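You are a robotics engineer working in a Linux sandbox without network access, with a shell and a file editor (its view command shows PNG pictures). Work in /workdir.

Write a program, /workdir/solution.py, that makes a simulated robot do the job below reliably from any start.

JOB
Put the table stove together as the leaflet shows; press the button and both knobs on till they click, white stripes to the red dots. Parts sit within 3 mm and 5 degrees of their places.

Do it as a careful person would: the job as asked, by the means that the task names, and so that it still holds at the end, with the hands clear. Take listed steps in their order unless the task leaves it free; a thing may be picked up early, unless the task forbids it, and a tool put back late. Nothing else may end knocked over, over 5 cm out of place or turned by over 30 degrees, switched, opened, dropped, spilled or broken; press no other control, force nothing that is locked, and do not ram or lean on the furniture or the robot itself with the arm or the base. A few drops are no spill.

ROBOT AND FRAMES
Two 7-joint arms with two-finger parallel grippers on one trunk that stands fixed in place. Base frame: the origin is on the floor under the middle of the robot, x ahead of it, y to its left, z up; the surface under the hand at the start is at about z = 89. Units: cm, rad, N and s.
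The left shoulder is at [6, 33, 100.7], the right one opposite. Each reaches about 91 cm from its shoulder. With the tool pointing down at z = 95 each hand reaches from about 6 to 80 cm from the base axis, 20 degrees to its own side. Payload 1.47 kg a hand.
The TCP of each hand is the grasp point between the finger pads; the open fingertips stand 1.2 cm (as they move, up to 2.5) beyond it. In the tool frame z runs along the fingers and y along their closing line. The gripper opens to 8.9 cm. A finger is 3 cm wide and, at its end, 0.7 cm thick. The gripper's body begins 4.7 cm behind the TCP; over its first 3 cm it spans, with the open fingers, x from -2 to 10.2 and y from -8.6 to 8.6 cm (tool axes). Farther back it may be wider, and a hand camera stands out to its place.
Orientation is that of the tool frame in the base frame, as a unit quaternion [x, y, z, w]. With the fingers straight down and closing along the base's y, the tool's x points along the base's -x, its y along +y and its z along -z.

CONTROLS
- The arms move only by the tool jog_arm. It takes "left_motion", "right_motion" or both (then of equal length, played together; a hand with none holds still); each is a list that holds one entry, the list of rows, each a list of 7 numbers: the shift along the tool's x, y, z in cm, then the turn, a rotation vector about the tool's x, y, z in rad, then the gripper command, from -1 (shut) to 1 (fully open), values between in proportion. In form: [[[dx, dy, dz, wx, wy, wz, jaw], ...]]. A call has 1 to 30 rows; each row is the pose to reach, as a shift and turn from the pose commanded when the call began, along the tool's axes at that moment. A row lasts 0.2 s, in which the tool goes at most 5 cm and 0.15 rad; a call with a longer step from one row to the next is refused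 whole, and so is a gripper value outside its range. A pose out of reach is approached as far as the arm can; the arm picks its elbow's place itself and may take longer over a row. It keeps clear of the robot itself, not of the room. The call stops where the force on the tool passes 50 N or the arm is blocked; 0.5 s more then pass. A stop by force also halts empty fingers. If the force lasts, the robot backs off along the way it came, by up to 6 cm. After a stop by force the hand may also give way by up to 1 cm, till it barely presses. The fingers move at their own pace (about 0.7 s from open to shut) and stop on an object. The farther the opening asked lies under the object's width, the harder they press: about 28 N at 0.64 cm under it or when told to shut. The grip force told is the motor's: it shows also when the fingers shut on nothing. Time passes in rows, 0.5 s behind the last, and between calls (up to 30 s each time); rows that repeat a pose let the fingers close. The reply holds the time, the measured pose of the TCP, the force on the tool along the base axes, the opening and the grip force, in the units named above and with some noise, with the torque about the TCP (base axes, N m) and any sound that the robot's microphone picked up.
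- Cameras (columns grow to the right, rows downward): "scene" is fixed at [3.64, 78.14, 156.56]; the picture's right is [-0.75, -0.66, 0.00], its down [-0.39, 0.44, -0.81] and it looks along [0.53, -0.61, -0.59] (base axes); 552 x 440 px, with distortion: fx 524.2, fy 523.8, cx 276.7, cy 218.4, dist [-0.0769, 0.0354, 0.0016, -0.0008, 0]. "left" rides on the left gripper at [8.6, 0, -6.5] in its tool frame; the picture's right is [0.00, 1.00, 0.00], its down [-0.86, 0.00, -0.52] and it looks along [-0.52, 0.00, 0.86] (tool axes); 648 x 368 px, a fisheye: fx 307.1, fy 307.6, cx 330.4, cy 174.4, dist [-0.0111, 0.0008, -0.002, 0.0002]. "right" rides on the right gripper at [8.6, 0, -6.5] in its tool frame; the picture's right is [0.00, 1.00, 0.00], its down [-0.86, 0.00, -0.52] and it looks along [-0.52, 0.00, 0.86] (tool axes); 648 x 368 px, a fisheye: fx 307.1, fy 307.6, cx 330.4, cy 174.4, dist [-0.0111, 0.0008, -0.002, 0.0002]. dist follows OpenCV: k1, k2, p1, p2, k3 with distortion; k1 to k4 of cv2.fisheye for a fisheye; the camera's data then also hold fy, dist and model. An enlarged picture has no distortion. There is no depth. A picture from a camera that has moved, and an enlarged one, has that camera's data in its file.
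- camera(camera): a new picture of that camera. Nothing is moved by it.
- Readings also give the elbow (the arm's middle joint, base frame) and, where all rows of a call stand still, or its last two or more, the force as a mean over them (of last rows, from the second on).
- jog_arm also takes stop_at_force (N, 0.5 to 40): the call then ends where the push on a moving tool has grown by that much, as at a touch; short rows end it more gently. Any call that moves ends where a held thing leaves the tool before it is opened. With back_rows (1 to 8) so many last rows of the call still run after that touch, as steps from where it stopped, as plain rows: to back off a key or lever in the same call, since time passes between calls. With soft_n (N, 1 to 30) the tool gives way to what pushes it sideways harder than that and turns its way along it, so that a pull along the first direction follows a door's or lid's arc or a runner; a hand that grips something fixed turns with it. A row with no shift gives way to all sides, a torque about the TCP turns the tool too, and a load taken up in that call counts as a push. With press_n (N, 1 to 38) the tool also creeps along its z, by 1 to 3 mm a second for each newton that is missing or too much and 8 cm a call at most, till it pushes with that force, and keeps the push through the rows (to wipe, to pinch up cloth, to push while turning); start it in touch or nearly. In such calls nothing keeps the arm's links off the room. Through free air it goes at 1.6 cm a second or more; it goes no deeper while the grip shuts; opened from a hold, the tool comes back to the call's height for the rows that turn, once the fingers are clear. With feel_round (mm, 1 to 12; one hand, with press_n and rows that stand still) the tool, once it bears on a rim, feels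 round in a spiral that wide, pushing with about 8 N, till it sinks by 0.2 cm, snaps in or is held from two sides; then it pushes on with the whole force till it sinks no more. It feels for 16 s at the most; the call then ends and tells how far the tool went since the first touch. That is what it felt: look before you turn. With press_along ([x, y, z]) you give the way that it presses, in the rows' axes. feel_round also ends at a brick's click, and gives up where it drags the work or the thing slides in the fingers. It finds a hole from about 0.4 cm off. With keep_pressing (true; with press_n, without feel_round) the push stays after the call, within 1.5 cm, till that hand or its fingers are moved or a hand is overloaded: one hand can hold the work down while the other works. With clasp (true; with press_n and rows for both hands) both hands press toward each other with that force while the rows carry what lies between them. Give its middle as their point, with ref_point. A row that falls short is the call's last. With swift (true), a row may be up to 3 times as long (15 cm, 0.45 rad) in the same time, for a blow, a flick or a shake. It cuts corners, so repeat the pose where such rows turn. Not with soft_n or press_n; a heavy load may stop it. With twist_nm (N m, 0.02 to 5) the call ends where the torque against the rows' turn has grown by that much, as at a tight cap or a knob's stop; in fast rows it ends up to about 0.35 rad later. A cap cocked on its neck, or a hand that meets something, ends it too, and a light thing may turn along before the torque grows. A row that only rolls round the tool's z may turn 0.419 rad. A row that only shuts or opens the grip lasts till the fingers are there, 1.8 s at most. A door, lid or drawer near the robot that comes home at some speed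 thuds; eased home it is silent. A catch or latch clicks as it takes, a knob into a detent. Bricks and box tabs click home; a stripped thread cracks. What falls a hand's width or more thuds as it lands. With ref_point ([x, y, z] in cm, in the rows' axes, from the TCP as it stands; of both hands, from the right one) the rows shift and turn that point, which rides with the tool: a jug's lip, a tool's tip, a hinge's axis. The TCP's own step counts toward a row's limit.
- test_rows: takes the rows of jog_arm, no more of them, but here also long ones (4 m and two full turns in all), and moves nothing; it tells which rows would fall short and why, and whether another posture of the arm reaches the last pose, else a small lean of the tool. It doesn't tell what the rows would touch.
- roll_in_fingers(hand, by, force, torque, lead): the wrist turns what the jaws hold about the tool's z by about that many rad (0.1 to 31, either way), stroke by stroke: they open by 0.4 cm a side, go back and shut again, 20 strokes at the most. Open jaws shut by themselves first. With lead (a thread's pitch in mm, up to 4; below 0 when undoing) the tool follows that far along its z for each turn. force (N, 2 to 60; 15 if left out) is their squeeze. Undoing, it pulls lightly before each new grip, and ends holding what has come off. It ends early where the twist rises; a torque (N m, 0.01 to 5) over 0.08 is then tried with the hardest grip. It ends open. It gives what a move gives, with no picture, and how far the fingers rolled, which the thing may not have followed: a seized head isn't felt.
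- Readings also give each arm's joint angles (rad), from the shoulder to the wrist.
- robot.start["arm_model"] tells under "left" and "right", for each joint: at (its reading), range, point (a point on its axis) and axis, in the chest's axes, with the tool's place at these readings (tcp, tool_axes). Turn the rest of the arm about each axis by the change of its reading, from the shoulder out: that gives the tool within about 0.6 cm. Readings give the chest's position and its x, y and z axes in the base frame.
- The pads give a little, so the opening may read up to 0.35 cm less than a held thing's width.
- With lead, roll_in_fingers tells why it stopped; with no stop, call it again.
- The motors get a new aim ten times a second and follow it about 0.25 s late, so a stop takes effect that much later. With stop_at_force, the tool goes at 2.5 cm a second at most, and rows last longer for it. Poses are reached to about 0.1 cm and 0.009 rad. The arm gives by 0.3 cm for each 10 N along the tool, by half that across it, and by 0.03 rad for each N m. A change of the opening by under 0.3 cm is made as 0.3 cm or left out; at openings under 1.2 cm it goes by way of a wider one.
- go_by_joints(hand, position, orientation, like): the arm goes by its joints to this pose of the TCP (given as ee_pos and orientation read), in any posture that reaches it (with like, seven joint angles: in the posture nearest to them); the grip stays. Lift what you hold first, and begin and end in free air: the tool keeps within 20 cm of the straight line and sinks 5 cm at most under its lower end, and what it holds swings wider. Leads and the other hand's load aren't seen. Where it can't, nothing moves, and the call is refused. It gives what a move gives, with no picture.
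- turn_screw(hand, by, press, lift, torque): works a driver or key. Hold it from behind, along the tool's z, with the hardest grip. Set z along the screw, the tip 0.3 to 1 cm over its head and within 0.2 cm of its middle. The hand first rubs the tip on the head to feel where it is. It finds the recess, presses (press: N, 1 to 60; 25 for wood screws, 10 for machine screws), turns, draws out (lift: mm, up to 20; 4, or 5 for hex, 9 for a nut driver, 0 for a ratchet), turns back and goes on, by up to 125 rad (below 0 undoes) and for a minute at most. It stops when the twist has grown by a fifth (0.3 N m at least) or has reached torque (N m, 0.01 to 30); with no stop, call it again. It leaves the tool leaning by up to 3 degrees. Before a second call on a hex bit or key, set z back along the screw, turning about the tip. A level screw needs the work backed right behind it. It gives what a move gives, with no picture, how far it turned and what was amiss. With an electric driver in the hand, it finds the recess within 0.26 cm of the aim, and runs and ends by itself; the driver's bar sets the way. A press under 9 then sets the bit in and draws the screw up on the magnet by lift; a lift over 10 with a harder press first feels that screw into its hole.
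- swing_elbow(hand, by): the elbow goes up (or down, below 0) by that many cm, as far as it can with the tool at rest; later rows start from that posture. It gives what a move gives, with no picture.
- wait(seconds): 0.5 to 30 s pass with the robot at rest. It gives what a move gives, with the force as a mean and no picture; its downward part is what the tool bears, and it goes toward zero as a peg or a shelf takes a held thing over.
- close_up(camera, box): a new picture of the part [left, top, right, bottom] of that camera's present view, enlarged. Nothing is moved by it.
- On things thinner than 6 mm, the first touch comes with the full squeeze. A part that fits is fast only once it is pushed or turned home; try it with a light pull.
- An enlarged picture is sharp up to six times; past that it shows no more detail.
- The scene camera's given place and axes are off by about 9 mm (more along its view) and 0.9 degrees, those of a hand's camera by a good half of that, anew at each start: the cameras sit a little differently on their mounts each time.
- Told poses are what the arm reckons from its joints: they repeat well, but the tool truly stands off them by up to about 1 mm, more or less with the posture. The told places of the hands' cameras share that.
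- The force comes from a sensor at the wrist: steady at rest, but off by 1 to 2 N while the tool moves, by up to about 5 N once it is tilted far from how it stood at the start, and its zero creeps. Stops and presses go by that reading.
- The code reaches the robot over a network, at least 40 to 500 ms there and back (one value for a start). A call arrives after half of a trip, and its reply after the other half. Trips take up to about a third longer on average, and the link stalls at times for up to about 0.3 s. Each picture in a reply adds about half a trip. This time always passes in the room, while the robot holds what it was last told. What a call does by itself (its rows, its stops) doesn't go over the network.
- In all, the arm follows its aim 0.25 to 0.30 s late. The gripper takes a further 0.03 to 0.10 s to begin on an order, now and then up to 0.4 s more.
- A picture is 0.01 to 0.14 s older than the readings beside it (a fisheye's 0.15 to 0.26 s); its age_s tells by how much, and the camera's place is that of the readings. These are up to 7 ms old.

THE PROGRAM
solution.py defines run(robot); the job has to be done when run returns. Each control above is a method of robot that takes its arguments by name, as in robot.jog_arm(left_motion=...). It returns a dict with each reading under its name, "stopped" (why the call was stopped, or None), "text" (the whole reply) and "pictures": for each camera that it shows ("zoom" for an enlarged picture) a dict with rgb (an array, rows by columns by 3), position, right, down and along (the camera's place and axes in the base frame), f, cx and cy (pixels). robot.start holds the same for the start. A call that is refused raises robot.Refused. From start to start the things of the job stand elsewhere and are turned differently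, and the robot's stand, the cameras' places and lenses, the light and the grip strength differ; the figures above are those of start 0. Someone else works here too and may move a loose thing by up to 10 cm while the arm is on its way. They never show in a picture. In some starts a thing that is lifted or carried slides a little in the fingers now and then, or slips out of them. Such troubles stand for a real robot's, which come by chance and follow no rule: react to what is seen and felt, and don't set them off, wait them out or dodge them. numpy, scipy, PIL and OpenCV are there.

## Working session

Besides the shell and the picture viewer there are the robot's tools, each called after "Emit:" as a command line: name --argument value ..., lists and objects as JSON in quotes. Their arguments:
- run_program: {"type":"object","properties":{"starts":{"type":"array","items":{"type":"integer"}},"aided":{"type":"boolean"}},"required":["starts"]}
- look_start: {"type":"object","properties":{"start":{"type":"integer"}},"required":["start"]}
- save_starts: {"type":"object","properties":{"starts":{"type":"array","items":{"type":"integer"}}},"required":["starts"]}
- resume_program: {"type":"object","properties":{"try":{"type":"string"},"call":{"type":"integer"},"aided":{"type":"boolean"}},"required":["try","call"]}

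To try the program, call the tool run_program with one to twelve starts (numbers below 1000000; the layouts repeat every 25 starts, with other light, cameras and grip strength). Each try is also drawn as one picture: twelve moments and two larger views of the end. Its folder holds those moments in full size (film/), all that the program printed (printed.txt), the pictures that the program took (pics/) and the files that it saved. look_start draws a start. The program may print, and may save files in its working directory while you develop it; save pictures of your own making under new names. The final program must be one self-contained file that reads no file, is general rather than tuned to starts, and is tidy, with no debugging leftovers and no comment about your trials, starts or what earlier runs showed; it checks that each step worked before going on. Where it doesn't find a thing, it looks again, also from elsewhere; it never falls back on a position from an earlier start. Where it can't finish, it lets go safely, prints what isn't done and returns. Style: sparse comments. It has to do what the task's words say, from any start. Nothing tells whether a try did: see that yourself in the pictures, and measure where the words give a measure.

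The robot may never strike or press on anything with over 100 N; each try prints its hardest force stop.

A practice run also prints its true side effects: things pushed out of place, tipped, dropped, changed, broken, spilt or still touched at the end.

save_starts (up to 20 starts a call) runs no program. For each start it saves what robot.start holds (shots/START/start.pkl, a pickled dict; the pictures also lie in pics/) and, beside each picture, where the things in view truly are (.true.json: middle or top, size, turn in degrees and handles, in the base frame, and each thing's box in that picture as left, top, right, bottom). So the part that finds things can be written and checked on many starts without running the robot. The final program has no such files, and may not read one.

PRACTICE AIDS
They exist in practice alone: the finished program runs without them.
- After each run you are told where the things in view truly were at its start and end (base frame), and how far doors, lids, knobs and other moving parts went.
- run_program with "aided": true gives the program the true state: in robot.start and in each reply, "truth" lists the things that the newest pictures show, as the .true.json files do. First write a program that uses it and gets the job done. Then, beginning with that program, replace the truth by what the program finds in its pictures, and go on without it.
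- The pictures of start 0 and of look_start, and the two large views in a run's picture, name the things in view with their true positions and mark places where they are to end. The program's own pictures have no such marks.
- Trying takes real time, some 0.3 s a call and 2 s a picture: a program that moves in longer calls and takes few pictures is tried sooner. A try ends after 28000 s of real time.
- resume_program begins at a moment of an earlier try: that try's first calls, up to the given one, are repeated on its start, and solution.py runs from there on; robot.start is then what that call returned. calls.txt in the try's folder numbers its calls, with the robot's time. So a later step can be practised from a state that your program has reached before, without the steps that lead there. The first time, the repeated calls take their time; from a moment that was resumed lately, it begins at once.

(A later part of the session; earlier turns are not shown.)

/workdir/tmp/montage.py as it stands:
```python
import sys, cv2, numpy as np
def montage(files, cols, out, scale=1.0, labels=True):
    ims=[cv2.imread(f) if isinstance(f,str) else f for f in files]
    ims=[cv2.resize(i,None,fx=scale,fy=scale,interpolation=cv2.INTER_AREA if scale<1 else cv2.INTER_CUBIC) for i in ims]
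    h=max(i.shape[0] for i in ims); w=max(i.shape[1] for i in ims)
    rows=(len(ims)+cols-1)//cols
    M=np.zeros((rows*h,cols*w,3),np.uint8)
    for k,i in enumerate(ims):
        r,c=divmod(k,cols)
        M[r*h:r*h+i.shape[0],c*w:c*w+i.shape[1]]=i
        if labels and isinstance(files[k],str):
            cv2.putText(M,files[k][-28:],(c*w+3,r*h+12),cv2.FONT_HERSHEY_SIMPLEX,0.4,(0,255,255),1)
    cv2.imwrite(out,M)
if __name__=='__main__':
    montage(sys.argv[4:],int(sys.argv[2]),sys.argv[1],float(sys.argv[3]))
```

```bash
cd /workdir; sed -e 's/stopped in row \([0-9]*\) ([a-z]* hand): the force on the tool changed by as much as was asked; the commanded pose now lies on the row.s line, as far along as the tool got/TOUCH\1/g' runs/006_start0/printed.txt | cut -c1-230; ls runs/006_start0 | head -100 | tr '\n' ' '
```

```text
 calib right [-0.366 -0.101 -0.691  0.004  0.002  0.003] [56.627  8.551 94.964  0.     0.    -0.02 ] [0.99, 0.99, 0.99, 0.98, 0.99] rms 9.1
 calib left [-0.162  0.205  0.405 -0.007 -0.013  0.003] [56.552  8.555 95.01   0.     0.    -0.023] [0.99, 0.99, 0.98, 0.98, 0.98] rms 1.42
STEP tube (left) call 33 t 61.1
 survey [('knob', 1.0, [44.3, 35.5, 89.3]), ('grate', 1.0, [72.0, 43.5, 89.2]), ('large lid', 0.86, [55.1, 36.6, 89.3]), ('large crown', 0.86, [51.9, 45.7, 89.3]), ('tube', 0.81, [44.4, 46.6, 89.3])]
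 examine [(0.91, [44.41, 46.44, 89.42]), (0.07, [44.23, 48.16, 89.28])]
 examine [(0.93, [44.4, 46.45, 89.43]), (0.03, [45.8, 47.71, 89.39])]
 examined 0.91 [44.411 46.464 89.454  0.007  0.003  0.   ] TRUE d=[-0.015  0.043 -0.054] yaw 0.0 tilt 0
 gripped left w 2.36 F 27.5 [ 0.3 -0.1  0. ] turn,lean (-0.06907622969106875, array([ 0., -0.,  0.])) off [-0.022  0.04  -0.006  0.     0.    -0.005]
 held 0.87 [-0.017 -0.007 -0.004  0.002  0.001 -0.   ] loose 0.86 [-0.019 -0.008 -0.005  0.003  0.     0.   ] w 2.36 TRUE d=[ 0.005  0.046 -0.049] yaw 0.0 tilt 0
 held 0.91 [ 0.001 -0.037 -0.015 -0.002 -0.01   0.   ] loose 0.93 [-0.002 -0.036 -0.018 -0.003 -0.009  0.   ] w 2.36 TRUE d=[ 0.049  0.003 -0.025] yaw -32.0 tilt 0
 stove 1.0 273 [-0.024  0.015  0.006 -0.    -0.001  0.   ]
  lowered [0.083 0.022 0.038] F [-0.1  0.4  2.8] T [0.01 0.   0.02] w 2.36
 check 0.76 [ 0.005  0.056 -0.008  0.006  0.018 -0.   ] TRUE d=[ 0.045  0.032 -0.016] yaw -31.0 tilt 0
STEP tube (right) call 64 t 108.3
 survey [('small lid', 1.0, [49.5, -28.8, 89.3]), ('grate', 1.0, [69.8, -26.5, 89.2]), ('knob', 0.92, [42.0, -29.5, 89.3]), ('button', 0.84, [42.0, -23.7, 89.3]), ('small crown', 0.77, [49.4, -19.2, 89.3]), ('tube', 0.65, [40.0, -
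 examine [(0.93, [40.34, -19.33, 89.37])]
 examine [(0.92, [40.32, -19.25, 89.38]), (0.91, [40.32, -19.25, 89.38])]
 examined 0.78 [ 40.312 -19.277  89.3     0.02   -0.005   0.   ] TRUE d=[-0.006 -0.001  0.101] yaw -84.0 tilt 0
 gripped right w 2.24 F 27.7 [-0.4  0.   0.2] turn,lean (-0.9000990016185639, array([ 0.004,  0.001, -0.   ])) off [-0.     0.004 -0.     0.003 -0.003 -0.004]
 held 0.78 [ 0.042 -0.01   0.054 -0.    -0.045  0.   ] loose 0.81 [ 0.146 -0.009  0.094  0.001  0.01   0.   ] w 2.24 TRUE d=[0.022 0.027 0.045] yaw -73.0 tilt 1
 held 0.81 [0.008 0.041 0.019 0.001 0.02  0.   ] loose 0.86 [0.06  0.037 0.034 0.006 0.048 0.   ] w 2.24 TRUE d=[ 0.054 -0.042  0.057] yaw -14.0 tilt 3
 stove 1.0 289 [ 0.138  0.002 -0.025 -0.    -0.001  0.003]
  lowered [ 0.062 -0.01   0.031] F [-0.5  0.2  2.3] T [-0.08 -0.02  0.  ] w 2.24
 check 0.76 [ 0.065 -0.005 -0.014 -0.004  0.005  0.   ] TRUE d=[0.053 0.028 0.009] yaw -14.0 tilt 0
STEP large crown (left) call 94 t 158.6
 survey [('grate', 1.0, [72.0, 43.5, 89.2]), ('knob', 1.0, [44.3, 35.5, 89.3]), ('large crown', 0.87, [51.9, 45.8, 89.3]), ('large lid', 0.86, [55.1, 36.6, 89.3]), ('small lid', 0.52, [32.9, 37.5, 89.3])]
 examine [(0.83, [51.9, 45.72, 89.43]), (0.11, [52.69, 46.47, 89.29])]
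 examine [(0.66, [51.91, 45.73, 89.45]), (0.1, [53.74, 46.54, 89.43])]
 examined 0.74 [51.901 45.714 89.435 -0.003  0.002  0.   ] TRUE d=[-0.003 -0.019 -0.035] yaw 0.0 tilt 0
 gripped left w 5.6 F 28.0 [0.  0.  0.1] turn,lean (-0.009469955293245569, array([-0.001, -0.008,  0.   ])) off [ 0.001 -0.006 -0.023 -0.003  0.008  0.001]
 held 0.61 [ 0.025  0.042 -0.006  0.     0.005  0.   ] loose 0.32 [-0.084  0.04  -0.289  0.    -0.041  0.   ] w 5.6 TRUE d=[-0.012  0.039 -0.029] yaw 0.0 tilt 0
 held 0.68 [ 0.021 -0.053  0.01   0.002 -0.007  0.   ] loose 0.68 [ 0.022 -0.053  0.011  0.002 -0.007  0.   ] w 5.6 TRUE d=[-0.004  0.038 -0.019] yaw -32.0 tilt 1
 stove 1.0 213 [-0.059 -0.017  0.01   0.    -0.001 -0.002]
  lowered [0.011 0.027 0.018] F [-0.8  0.   3.2] T [0.14 0.08 0.02] w 5.6
 check 0.82 [-0.001  0.079  0.036  0.001  0.002  0.   ] TRUE d=[ 0.016  0.048 -0.001] yaw -32.0 tilt 0
STEP small crown (right) call 129 t 209.4
 survey [('small lid', 1.0, [49.5, -28.8, 89.3]), ('grate', 0.99, [69.8, -26.4, 89.2]), ('knob', 0.92, [41.9, -29.5, 89.3]), ('small crown', 0.79, [49.4, -19.2, 89.3]), ('button', 0.74, [42.0, -23.6, 89.3])]
 examine [(0.75, [49.55, -19.18, 89.44]), (0.1, [50.7, -18.27, 89.25])]
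 examine [(0.74, [49.57, -19.19, 89.44]), (0.1, [51.48, -18.55, 89.41])]
 examined 0.74 [ 49.525 -19.195  89.403  -0.003   0.008   0.   ] TRUE d=[-0.037 -0.009 -0.003] yaw 0.0 tilt 0
 gripped right w 4.48 F 28.1 [ 0.   0.9 -0.2] turn,lean (-0.04877810516853387, array([-0.004, -0.002,  0.   ])) off [-0.03  -0.024  0.063 -0.004  0.001  0.003]
 held 0.73 [ 0.028  0.059 -0.031 -0.002  0.004  0.   ] loose 0.74 [ 0.022  0.058 -0.035 -0.002  0.005  0.   ] w 4.48 TRUE d=[-0.036 -0.068  0.028] yaw 0.0 tilt 0
 held 0.72 [ 0.008  0.004  0.003  0.    -0.003 -0.   ] loose 0.75 [ 0.008  0.004  0.002 -0.    -0.001 -0.   ] w 4.48 TRUE d=[-0.064 -0.018  0.045] yaw 14.0 tilt 0
 stove 1.0 272 [ 0.112  0.041 -0.03  -0.    -0.001  0.003]
  lowered [-0.014 -0.016  0.014] F [-0.8  0.   3.2] T [-0.14  0.   -0.02] w 4.48
 check 0.85 [ 0.018 -0.042  0.029 -0.004  0.004  0.   ] TRUE d=[-0.053 -0.095  0.028] yaw 14.0 tilt 0
STEP large lid (left) call 161 t 255.7
    ELBOW 163 [-4.58, -44.39, 126.1] [27.89, -32.93, 124.06]
    ELBOW 164 [-4.58, -44.39, 126.1] [27.87, -32.92, 124.06]
 survey [('grate', 1.0, [72.1, 43.4, 89.1]), ('knob', 1.0, [44.4, 35.4, 89.3]), ('large lid', 0.86, [55.1, 36.6, 89.2]), ('small lid', 0.57, [32.9, 36.6, 89.3])]
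    ELBOW 166 [-4.58, -44.39, 126.1] [27.87, -32.91, 124.06]
    ELBOW 167 [-4.58, -44.39, 126.1] [27.87, -32.91, 124.06]
 examine [(0.94, [55.06, 36.61, 89.4]), (0.06, [55.27, 37.86, 89.24])]
    ELBOW 169 [-4.58, -44.39, 126.1] [27.87, -32.91, 124.06]
 examine [(0.87, [55.04, 36.57, 89.42]), (0.87, [55.04, 36.57, 89.42])]
 examined 0.78 [55.054 36.595 89.437 -0.012  0.     0.   ] TRUE d=[ 0.046 -0.004 -0.087] yaw 201.0 tilt 0
    ELBOW 171 [-4.58, -44.39, 126.1] [27.87, -32.91, 124.06]
    ELBOW 172 [-4.58, -44.39, 126.1] [27.87, -32.91, 124.06]
    ELBOW 173 [-4.58, -44.39, 126.1] [27.87, -32.91, 124.06]
    ELBOW 174 [-4.58, -44.39, 126.1] [27.87, -32.91, 124.06]
    ELBOW 175 [-4.58, -44.39, 126.1] [27.87, -32.91, 124.06]
    ELBOW 176 [-4.58, -44.39, 126.1] [27.87, -32.91, 124.06]
    ELBOW 177 [-4.58, -44.39, 126.1] [27.87, -32.91, 124.06]
    ELBOW 178 [-4.58, -44.39, 126.1] [27.87, -32.91, 124.06]
 gripped left w 5.8 F 27.3 [-0.5 -0.1  0. ] turn,lean (0.7157615523217151, array([-0.002, -0.001,  0.   ])) off [-0.062 -0.042  0.07  -0.002 -0.001 -0.003]
 held 0.73 [0.003 0.076 0.001 0.004 0.002 0.   ] loose 0.73 [0.011 0.074 0.009 0.005 0.    0.   ] w 5.8 TRUE d=[-0.001  0.049  0.013] yaw 201.0 tilt 0
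    ELBOW 180 [-4.58, -44.39, 126.1] [27.88, -32.91, 124.06]
    ELBOW 181 [-4.58, -44.39, 126.1] [27.87, -32.91, 124.06]
    ELBOW 182 [-4.58, -44.39, 126.1] [27.87, -32.91, 124.06]
 held 0.77 [ 0.024 -0.031 -0.009  0.003 -0.004 -0.   ] loose 0.59 [ 0.365 -0.016  0.128  0.     0.031  0.   ] w 5.8 TRUE d=[ 0.051 -0.009 -0.029] yaw 140.0 tilt 0
 stove 1.0 228 [-0.076 -0.033  0.034 -0.    -0.001 -0.003]
    ELBOW 185 [-4.58, -44.39, 126.1] [27.88, -32.92, 124.06]
    ELBOW 186 [-4.58, -44.39, 126.1] [27.87, -32.91, 124.06]
    ELBOW 187 [-4.58, -44.39, 126.1] [27.87, -32.91, 124.06]
    ELBOW 188 [-4.58, -44.39, 126.1] [27.87, -32.91, 124.06]
    ELBOW 189 [-4.58, -44.39, 126.1] [27.86, -32.91, 124.06]
  lowered [0.076 0.041 0.022] F [-1.2 -0.1  3.2] T [ 0.12 -0.07  0.02] w 5.8
    ELBOW 190 [-4.58, -44.39, 126.1] [27.87, -32.91, 124.06]
    ELBOW 191 [-4.58, -44.39, 126.1] [27.87, -32.91, 124.06]
    ELBOW 192 [-4.58, -44.39, 126.1] [27.87, -32.91, 124.06]
 check 0.81 [ 0.046  0.02   0.01   0.001 -0.002 -0.   ] TRUE d=[ 0.135  0.04  -0.056] yaw 139.0 tilt 0
STEP small lid (right) call 193 t 302.8
    ELBOW 194 [-4.58, -44.39, 126.1] [27.87, -32.91, 124.06]
    ELBOW 195 [-4.58, -44.39, 126.1] [27.87, -32.91, 124.06]
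 survey [('small lid', 1.0, [49.5, -28.9, 89.3]), ('grate', 0.99, [69.8, -26.5, 89.2]), ('button', 0.95, [41.9, -23.8, 89.3]), ('knob', 0.92, [42.0, -29.6, 89.3])]
 examine [(0.77, [49.54, -28.82, 89.28]), (0.03, [50.27, -27.69, 89.31])]
 examine [(0.94, [49.54, -28.79, 89.36]), (0.08, [49.52, -27.94, 89.3])]
 examined 0.7 [ 49.553 -28.796  89.371   0.     -0.002   0.   ] TRUE d=[-0.052 -0.004 -0.021] yaw 0.0 tilt 0
 gripped right w 4.68 F 28.0 [ 0.   0.2 -0.1] turn,lean (-0.09580670299582073, array([0.   , 0.004, 0.   ])) off [ 0.037  0.004 -0.034 -0.    -0.004 -0.   ]
 held 0.87 [-0.01  -0.016  0.019  0.005 -0.001  0.   ] loose 0.86 [ 0.035 -0.013  0.067  0.005 -0.009  0.   ] w 4.68 TRUE d=[-0.043  0.011  0.059] yaw 0.0 tilt 0
 held 0.67 [-0.     0.014 -0.011  0.    -0.005  0.   ] loose 0.67 [-0.01   0.013 -0.022  0.001 -0.002 -0.   ] w 4.68 TRUE d=[-0.015 -0.058  0.011] yaw 28.0 tilt 0
 stove 1.0 263 [ 0.105  0.01  -0.044 -0.    -0.001  0.002]
  lowered [ 0.08  -0.026  0.017] F [-1.  -0.2  2.7] T [-0.04 -0.12  0.  ] w 4.68
 check 0.78 [ 0.086 -0.021  0.031 -0.001  0.001  0.   ] TRUE d=[ 0.067  0.028 -0.012] yaw 28.0 tilt 0
STEP grate (left) call 224 t 348.0
    ELBOW 226 [-3.39, -46.01, 125.81] [28.07, -33.02, 124.03]
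    ELBOW 227 [-3.39, -46.01, 125.81] [28.08, -33.01, 124.03]
 survey [('grate', 1.0, [72.1, 43.5, 89.2]), ('knob', 0.98, [44.4, 35.5, 89.3]), ('knob', 0.46, [31.7, 28.5, 89.3])]
    ELBOW 229 [-3.39, -46.01, 125.81] [28.08, -33.01, 124.03]
    ELBOW 230 [-3.39, -46.01, 125.81] [28.06, -33.01, 124.03]
 examine [(0.97, [71.88, 43.5, 89.2])]
    ELBOW 232 [-3.39, -46.01, 125.81] [28.06, -33.0, 124.03]
 examine [(1.0, [71.89, 43.55, 89.23])]
 examined 0.97 [71.899 43.543 89.243  0.004  0.021  1.319] TRUE d=[ 0.054  0.034 -0.042] yaw 256.0 tilt 1
    ELBOW 234 [-3.39, -46.01, 125.81] [28.06, -33.0, 124.03]
    ELBOW 235 [-3.39, -46.01, 125.81] [28.06, -33.0, 124.03]
    ELBOW 236 [-3.39, -46.01, 125.81] [28.06, -33.0, 124.04]
    ELBOW 237 [-3.39, -46.01, 125.81] [28.06, -33.0, 124.03]
    ELBOW 238 [-3.39, -46.01, 125.81] [28.06, -33.0, 124.03]
    ELBOW 239 [-3.39, -46.01, 125.81] [28.06, -33.0, 124.03]
    ELBOW 240 [-3.39, -46.01, 125.81] [28.06, -33.0, 124.03]
    ELBOW 241 [-3.39, -46.01, 125.81] [28.06, -33.0, 124.03]
 gripped left w 0.6 F 28.1 [ 0.3 -0.4 -0.1] turn,lean (-0.4405623250414612, array([-0.004,  0.015,  0.   ])) off [ 0.024 -0.024 -0.027  0.005  0.002 -0.001]
 held 1.0 [ 0.033  0.032 -0.023 -0.001 -0.001 -0.002] loose 1.0 [ 0.032  0.032 -0.024 -0.001 -0.001 -0.002] w 0.6 TRUE d=[ 0.016  0.024 -0.023] yaw 256.0 tilt 1
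    ELBOW 243 [-3.39, -46.01, 125.81] [28.07, -33.0, 124.03]
    ELBOW 244 [-3.39, -46.01, 125.81] [28.07, -33.0, 124.03]
    ELBOW 245 [-3.39, -46.01, 125.81] [28.06, -33.01, 124.03]
    ELBOW 246 [-3.39, -46.01, 125.81] [28.07, -33.01, 124.03]
    ELBOW 247 [-3.39, -46.01, 125.81] [28.07, -33.01, 124.03]
    ELBOW 248 [-3.39, -46.01, 125.81] [28.07, -33.0, 124.03]
 held 0.94 [ 0.003  0.004 -0.156  0.004  0.104  0.001] loose 0.95 [-0.004  0.005 -0.17   0.004  0.102  0.001] w 0.6 TRUE d=[ 0.032  0.034 -0.007] yaw 269.0 tilt 6
 stove 0.99 267 [-0.056 -0.011  0.008 -0.     0.    -0.002]
    ELBOW 251 [-3.39, -46.01, 125.81] [28.05, -32.99, 124.04]
    ELBOW 252 [-3.39, -46.01, 125.81] [28.05, -33.0, 124.04]
    ELBOW 253 [-3.39, -46.01, 125.81] [28.05, -32.99, 124.04]
    ELBOW 254 [-3.39, -46.01, 125.81] [28.05, -32.99, 124.04]
     255 jog_arm TOUCH11 ["TOUCH11"]
    ELBOW 255 [-3.39, -46.01, 125.81] [28.05, -33.0, 124.04]
  lowered [-0.036  0.026 -0.005] F [-0.4 -0.4 -2. ] T [ 0.01 -0.04  0.01] w 0.6
    ELBOW 256 [-3.39, -46.01, 125.81] [28.05, -33.0, 124.04]
    ELBOW 257 [-3.39, -46.01, 125.81] [28.05, -33.0, 124.04]
    ELBOW 258 [-3.39, -46.01, 125.81] [28.04, -33.0, 124.04]
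 check 0.86 [-0.027  0.038  0.035  0.001 -0.001  0.003] TRUE d=[0.031 0.042 0.029] yaw 269.0 tilt 0
STEP grate (right) call 259 t 399.8
    ELBOW 260 [-3.39, -46.01, 125.81] [28.04, -33.0, 124.04]
 survey [('grate', 1.0, [69.8, -26.5, 89.2]), ('knob', 0.92, [42.0, -29.5, 89.3]), ('button', 0.89, [41.9, -23.7, 89.3])]
 examine [(1.0, [69.87, -26.52, 89.21])]
 examine [(1.0, [69.87, -26.55, 89.17])]
 examined 1.0 [ 69.867 -26.549  89.169   0.01    0.017   0.371] TRUE d=[-0.014  0.066  0.032] yaw -69.0 tilt 1
 gripped right w 0.6 F 27.5 [-0.3  0.4  0.1] turn,lean (0.2940150827589676, array([ 0.002,  0.021, -0.   ])) off [-0.045 -0.007  0.008 -0.003 -0.004 -0.001]
 held 0.99 [-0.017 -0.025 -0.008  0.003 -0.003  0.001] loose 0.99 [-0.018 -0.025 -0.008  0.003 -0.003  0.001] w 0.6 TRUE d=[-0.008 -0.015  0.027] yaw -69.0 tilt 1
 held 0.95 [ 0.045  0.002 -0.144 -0.002  0.122 -0.001] loose 0.95 [ 0.038  0.002 -0.157 -0.003  0.12  -0.001] w 0.6 TRUE d=[-0.053  0.027 -0.024] yaw 269.0 tilt 6
 stove 1.0 284 [ 0.131 -0.016  0.017  0.     0.     0.002]
  lowered [0.005 0.035 0.031] F [0.6 0.9 0.5] T [ 0.07 -0.19  0.03] w 0.6
 check 0.88 [ 0.011  0.031 -0.006 -0.001 -0.001  0.003] TRUE d=[-0.062  0.056  0.013] yaw 269.0 tilt 0
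STEP knob (left) call 297 t 454.6
    ELBOW 298 [5.3, -53.7, 122.11] [27.93, -33.07, 123.97]
    ELBOW 299 [5.3, -53.59, 122.19] [27.98, -33.03, 123.98]
 survey [('knob', 0.98, [44.3, 35.5, 89.3]), ('knob', 0.48, [31.7, 37.8, 89.3])]
    ELBOW 301 [5.3, -53.59, 122.19] [27.98, -33.03, 123.98]
    ELBOW 302 [5.3, -53.59, 122.19] [27.98, -33.03, 123.98]
 examine [(0.86, [44.35, 35.44, 89.41]), (0.1, [44.83, 37.24, 89.31])]
    ELBOW 304 [5.3, -53.59, 122.19] [27.98, -33.03, 123.98]
 examine [(0.86, [44.38, 35.42, 89.46]), (0.04, [45.98, 36.46, 89.38])]
 examined 0.7 [44.337 35.439 89.392  0.002  0.01  -0.003] TRUE d=[0.052 0.064 0.003] yaw 0.0 tilt 0
    ELBOW 306 [5.3, -53.59, 122.19] [27.98, -33.03, 123.98]
    ELBOW 307 [5.3, -53.59, 122.19] [27.98, -33.03, 123.98]
    ELBOW 308 [5.3, -53.59, 122.19] [27.98, -33.04, 123.98]
    ELBOW 309 [5.3, -53.59, 122.19] [27.98, -33.03, 123.98]
    ELBOW 310 [5.3, -53.59, 122.19] [27.98, -33.03, 123.98]
    ELBOW 311 [5.3, -53.59, 122.19] [27.98, -33.03, 123.98]
    ELBOW 312 [5.3, -53.59, 122.19] [27.98, -33.03, 123.98]
 gripped left w 1.2 F 28.2 [ 0.1 -0.3 -0.3] turn,lean (-0.06526270468065798, array([ 0.004,  0.006, -0.   ])) off [ 0.013 -0.001  0.001  0.004 -0.006 -0.001]
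 held 0.92 [ 0.023  0.026  0.027  0.003  0.005 -0.001] loose 0.92 [0.026 0.024 0.03  0.005 0.005 0.   ] w 1.2 TRUE d=[ 0.044  0.033 -0.023] yaw 0.0 tilt 0
    ELBOW 314 [5.3, -53.59, 122.19] [27.98, -33.03, 123.98]
    ELBOW 315 [5.3, -53.59, 122.19] [27.98, -33.03, 123.98]
    ELBOW 316 [5.3, -53.59, 122.19] [27.98, -33.03, 123.98]
 held 0.84 [-0.028 -0.002 -0.027 -0.001 -0.004 -0.001] loose 0.84 [-0.032 -0.001 -0.033 -0.002 -0.005 -0.002] w 1.2 TRUE d=[ 0.063 -0.044  0.044] yaw -1.0 tilt 1
 stove 0.95 165 [-0.085  0.026  0.026 -0.    -0.    -0.004]
    ELBOW 319 [5.3, -53.59, 122.19] [27.98, -33.03, 123.98]
     320 jog_arm TOUCH12 ["TOUCH12"]
    ELBOW 320 [5.3, -53.59, 122.19] [27.98, -33.03, 123.98]
  lowered [ 0.04  -0.016  0.087] F [-0.1 -0.5  0.2] T [ 0.09 -0.03 -0.01] w 1.2
     321 jog_arm TOUCH13 ['heard: snap', "TOUCH13"]
    ELBOW 321 [5.3, -53.59, 122.19] [27.98, -33.03, 123.98]
  pressed [-0.02  -0.016 -0.003] F [-0.3 -0.3  0.1] T [ 0.08 -0.03  0.  ] w 1.2
    ELBOW 322 [5.3, -53.59, 122.19] [27.98, -33.03, 123.98]
    ELBOW 323 [5.3, -53.59, 122.19] [27.98, -33.03, 123.98]
    ELBOW 324 [5.3, -53.59, 122.19] [27.98, -33.03, 123.98]
 check 0.85 [0.021 0.006 0.044 0.002 0.002 0.006] TRUE d=[ 0.017 -0.016 -0.019] yaw -1.0 tilt 0
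STEP knob (right) call 325 t 498.0
    ELBOW 326 [5.3, -53.59, 122.19] [27.98, -33.03, 123.98]
    ELBOW 327 [5.3, -53.59, 122.19] [27.98, -33.03, 123.98]
 survey [('knob', 1.0, [42.0, -29.5, 89.3]), ('button', 0.89, [42.0, -23.7, 89.3])]
    ELBOW 331 [0.6, -50.5, 124.09] [37.48, -29.52, 104.71]
 examine [(0.88, [42.05, -29.49, 89.41]), (0.08, [40.56, -28.28, 89.34])]
    ELBOW 333 [4.18, -48.31, 126.19] [42.04, -29.5, 96.75]
 examine [(0.84, [42.06, -29.48, 89.39]), (0.04, [40.93, -27.68, 89.36])]
 examined 0.84 [ 42.047 -29.482  89.368   0.      0.001   0.002] TRUE d=[-0.048 -0.018  0.027] yaw 0.0 tilt 0
    ELBOW 335 [4.19, -48.4, 126.1] [42.03, -29.5, 96.77]
    ELBOW 336 [4.4, -47.99, 126.39] [42.03, -29.5, 94.96]
    ELBOW 337 [4.3, -48.2, 126.18] [42.06, -29.48, 94.99]
    ELBOW 338 [4.19, -48.19, 126.2] [42.05, -29.47, 94.99]
    ELBOW 339 [4.51, -47.99, 126.39] [42.04, -29.46, 94.88]
    ELBOW 340 [4.9, -47.9, 126.5] [42.06, -29.46, 93.01]
    ELBOW 341 [4.7, -48.08, 126.3] [42.04, -29.49, 93.15]
    ELBOW 342 [4.72, -47.98, 126.39] [42.06, -29.49, 93.05]
    ELBOW 343 [4.91, -47.79, 126.51] [42.07, -29.49, 93.04]
    ELBOW 344 [4.91, -47.79, 126.51] [42.07, -29.49, 93.06]
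 gripped right w 1.2 F 27.7 [-0.2  0.2  0.5] turn,lean (-0.09670407155223337, array([-0.002,  0.006,  0.   ])) off [ 0.023  0.008 -0.012 -0.002 -0.006  0.002]
 held 0.93 [-0.008  0.002  0.027  0.005  0.004 -0.005] loose 0.93 [-0.004  0.002  0.032  0.006  0.004 -0.005] w 1.2 TRUE d=[-0.036 -0.024 -0.001] yaw 0.0 tilt 0
    ELBOW 346 [4.01, -48.22, 126.21] [42.02, -29.5, 105.03]
    ELBOW 347 [4.01, -48.22, 126.21] [42.04, -29.51, 105.11]
 held 0.92 [-0.002 -0.043 -0.024 -0.    -0.002  0.   ] loose 0.93 [-0.005 -0.044 -0.029  0.    -0.002  0.001] w 1.2 TRUE d=[-0.059  0.029  0.063] yaw -1.0 tilt 0
 stove 0.95 170 [ 0.141 -0.003  0.001  0.     0.     0.004]
     356 jog_arm TOUCH12 ["TOUCH12"]
  lowered [-0.009  0.009  0.066] F [-0.5  0.8  0.5] T [-0.11 -0.07  0.01] w 1.2
     357 jog_arm None ['heard: snap']
  pressed [-0.029 -0.001 -0.054] F [-8.5 -5.8 19.7] T [-0.24  0.07  0.01] w 1.2
 check 0.76 [0.01  0.012 0.022 0.002 0.009 0.003] TRUE d=[-0.069 -0.012 -0.02 ] yaw -1.0 tilt 0
STEP button (left) call 361 t 552.2
 survey [('button', 0.84, [42.0, -23.6, 89.3])]
    ELBOW 366 [-3.6, -45.51, 125.9] [37.58, -24.76, 104.67]
 examine [(0.96, [42.03, -23.7, 89.36])]
 examine [(0.98, [42.04, -23.71, 89.38])]
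 examined 0.94 [ 42.038 -23.713  89.383  -0.     -0.001   0.   ] TRUE d=[-0.038  0.012 -0.033] yaw 0.0 tilt 0
 gripped right w 1.76 F 27.3 [-0.3  0.6 -0.1] turn,lean (0.011004635145231312, array([ 0.043, -0.146,  0.   ])) off [ 0.072  0.056 -0.049  0.004  0.002  0.001]
 held 0.99 [-0.006 -0.066  0.02  -0.    -0.005  0.   ] loose 0.99 [ 0.001 -0.065  0.03  -0.001 -0.005  0.   ] w 1.76 TRUE d=[-0.051 -0.022  0.047] yaw 0.0 tilt 0
 held 0.95 [-0.035  0.005  0.028  0.     0.004  0.   ] loose 0.96 [ 0.032  0.005  0.085  0.001  0.061 -0.   ] w 1.76 TRUE d=[ 0.028 -0.021  0.009] yaw 14.0 tilt 0
 stove 0.97 98 [-0.059  0.002 -0.002  0.     0.     0.   ]
     392 jog_arm TOUCH10 ['heard: snap', "TOUCH10"]
  lowered [-0.011 -0.031  0.028] F [-0.8  0.6 -1.3] T [-0.09 -0.14 -0.01] w 1.76
  pressed [-0.011 -0.051  0.018] F [-5.1 -7.5 11.5] T [-0.24  0.03 -0.03] w 1.76
 check 1.0 [ 0.036  0.023  0.019  0.001 -0.001 -0.   ] TRUE d=[ 0.004 -0.012  0.037] yaw 15.0 tilt 0
    ELBOW 399 [-1.1, -49.28, 124.6] [28.02, -33.1, 123.97]
END calls 399 cpu 20.1 elbow -53.7
calls.txt dev_036_survey.jpg dev_041_examined.jpg dev_053_held.jpg dev_057_held.jpg dev_058_stove.jpg dev_064_check.jpg dev_068_survey.jpg dev_073_examined.jpg dev_082_held.jpg dev_086_held.jpg dev_087_stove.jpg dev_094_check.jpg dev_098_survey.jpg dev_103_examine.jpg dev_103_examined.jpg dev_114_held.jpg dev_119_held.jpg dev_120_stove.jpg dev_129_check.jpg dev_133_survey.jpg dev_138_examine.jpg dev_138_examined.jpg dev_147_held.jpg dev_151_held.jpg dev_152_stove.jpg dev_161_check.jpg dev_165_survey.jpg dev_170_examined.jpg dev_179_held.jpg dev_183_held.jpg dev_184_stove.jpg dev_193_check.jpg dev_197_survey.jpg dev_202_examined.jpg dev_211_held.jpg dev_215_held.jpg dev_216_stove.jpg dev_224_check.jpg dev_228_survey.jpg dev_233_examined.jpg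 dev_242_held.jpg dev_249_held.jpg dev_250_stove.jpg dev_259_check.jpg dev_262_survey.jpg dev_267_examined.jpg dev_279_held.jpg dev_287_held.jpg dev_288_stove.jpg dev_297_check.jpg dev_300_survey.jpg dev_305_examined.jpg dev_313_held.jpg dev_317_held.jpg dev_318_stove.jpg dev_325_check.jpg dev_329_survey.jpg dev_334_examined.jpg dev_345_held.jpg dev_350_held.jpg dev_351_stove.jpg dev_361_check.jpg dev_364_survey.jpg dev_369_examined.jpg dev_381_held.jpg dev_386_held.jpg dev_387_stove.jpg dev_397_check.jpg film film.png pics printed.txt solution.py 
```

View /workdir/runs/006_start0/film.png

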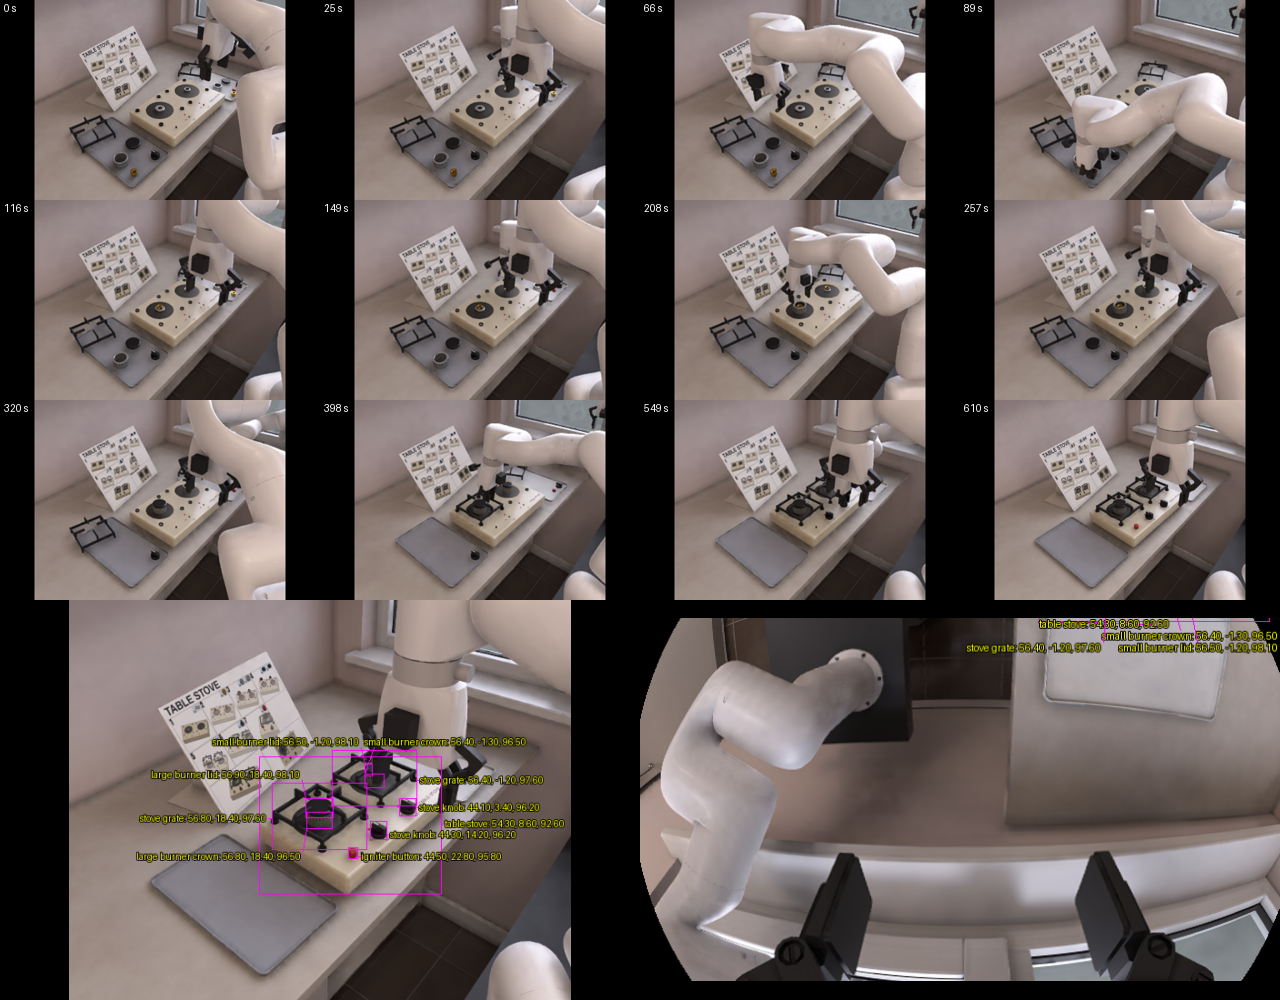

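```bash
cd /workdir; head -c 1500 runs/006_start0/calls.txt; echo; ls runs/006_start0/pics | head -30; cat runs/006_start0/pics/$(ls runs/006_start0/pics | grep zoom.json | head -1)
```

```text
1 1.8 s jog_arm
2 5.7 s jog_arm
3 6.7 s jog_arm
4 7.8 s jog_arm
5 11.6 s jog_arm
6 15.3 s jog_arm
7 15.4 s close_up
8 18.9 s jog_arm
9 20.0 s jog_arm
10 20.1 s close_up
11 21.3 s jog_arm
12 24.7 s jog_arm
13 24.8 s close_up
14 28.6 s jog_arm
15 28.7 s close_up
16 33.1 s jog_arm
17 34.2 s jog_arm
18 34.3 s close_up
19 35.6 s jog_arm
20 39.3 s jog_arm
21 42.3 s jog_arm
22 42.4 s close_up
23 46.0 s jog_arm
24 47.0 s jog_arm
25 47.1 s close_up
26 48.4 s jog_arm
27 51.6 s jog_arm
28 51.7 s close_up
29 55.5 s jog_arm
30 55.5 s close_up
31 60.0 s jog_arm
32 61.1 s jog_arm
33 61.2 s close_up
34 62.6 s jog_arm
35 65.7 s jog_arm
36 65.8 s camera
37 68.6 s jog_arm
38 72.7 s jog_arm
39 72.8 s close_up
40 75.6 s jog_arm
41 75.7 s close_up
42 78.3 s jog_arm
43 79.4 s jog_arm
44 80.4 s jog_arm
45 81.5 s jog_arm
46 82.5 s jog_arm
47 83.5 s jog_arm
48 85.8 s jog_arm
49 86.8 s jog_arm
50 87.9 s jog_arm
51 88.9 s jog_arm
52 90.4 s jog_arm
53 90.5 s close_up
54 92.6 s jog_arm
55 93.7 s jog_arm
56 97.5 s jog_arm
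57 97.6 s close_up
58 97.9 s close_up
59 99.0 s jog_arm
60 103.0 s jog_arm
61 104.9 s jog_arm
62 106.9 s jog_arm
63 108.3 s jog_arm
64 108.4 s close_up
65 109.6 s jog_arm
66 113.0 s jog_arm
67 115.9 s jog_arm
68 116.0 s camera
69 118.2 s jog_arm
70 123.2 s jog_arm
71 123.3 s close_up
72 127.7 s jog_arm
73 127.8 s close_up
74 129.4 s jog_arm
75 133.7 s jog_arm
76 134.7 s jog_arm
77 135.8 s jog_arm
78 136.8 s jog_arm
79 137.8 s jog_arm
80 139.9 s jog_arm
81 141.1 s jog_arm
82 141.2 s close_
000_left.json
000_left.png
000_right.json
000_right.png
000_scene.json
000_scene.png
009_zoom.json
009_zoom.png
013_zoom.json
013_zoom.png
017_zoom.json
017_zoom.png
019_zoom.json
019_zoom.png
023_zoom.json
023_zoom.png
028_zoom.json
028_zoom.png
032_zoom.json
032_zoom.png
036_zoom.json
036_zoom.png
038_zoom.json
038_zoom.png
042_zoom.json
042_zoom.png
046_left.json
046_left.png
050_zoom.json
050_zoom.png
{"position": [44.36, 8.61, 116.25], "right": [0.6204, 0.7843, 0.001], "down": [0.6697, -0.5304, 0.5198], "along": [0.4083, -0.3218, -0.8543], "f": 538.2, "cx": 327.6, "cy": 391.1, "age_s": 0.19}
```

```bash
cd /workdir/runs/006_start0; python3 ../../tmp/montage.py ../../tmp/m.png 5 0.6 $(ls pics/*zoom.png | head -5) dev_0{53,57}_held.jpg dev_1{14,19}_held.jpg dev_1{79,83}_held.jpg dev_2{42,49}_held.jpg dev_31{3,7}_held.jpg dev_386_held.jpg dev_073_examined.jpg dev_202_examined.jpg dev_259_check.jpg dev_318_stove.jpg
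```

```text
(no output)
```

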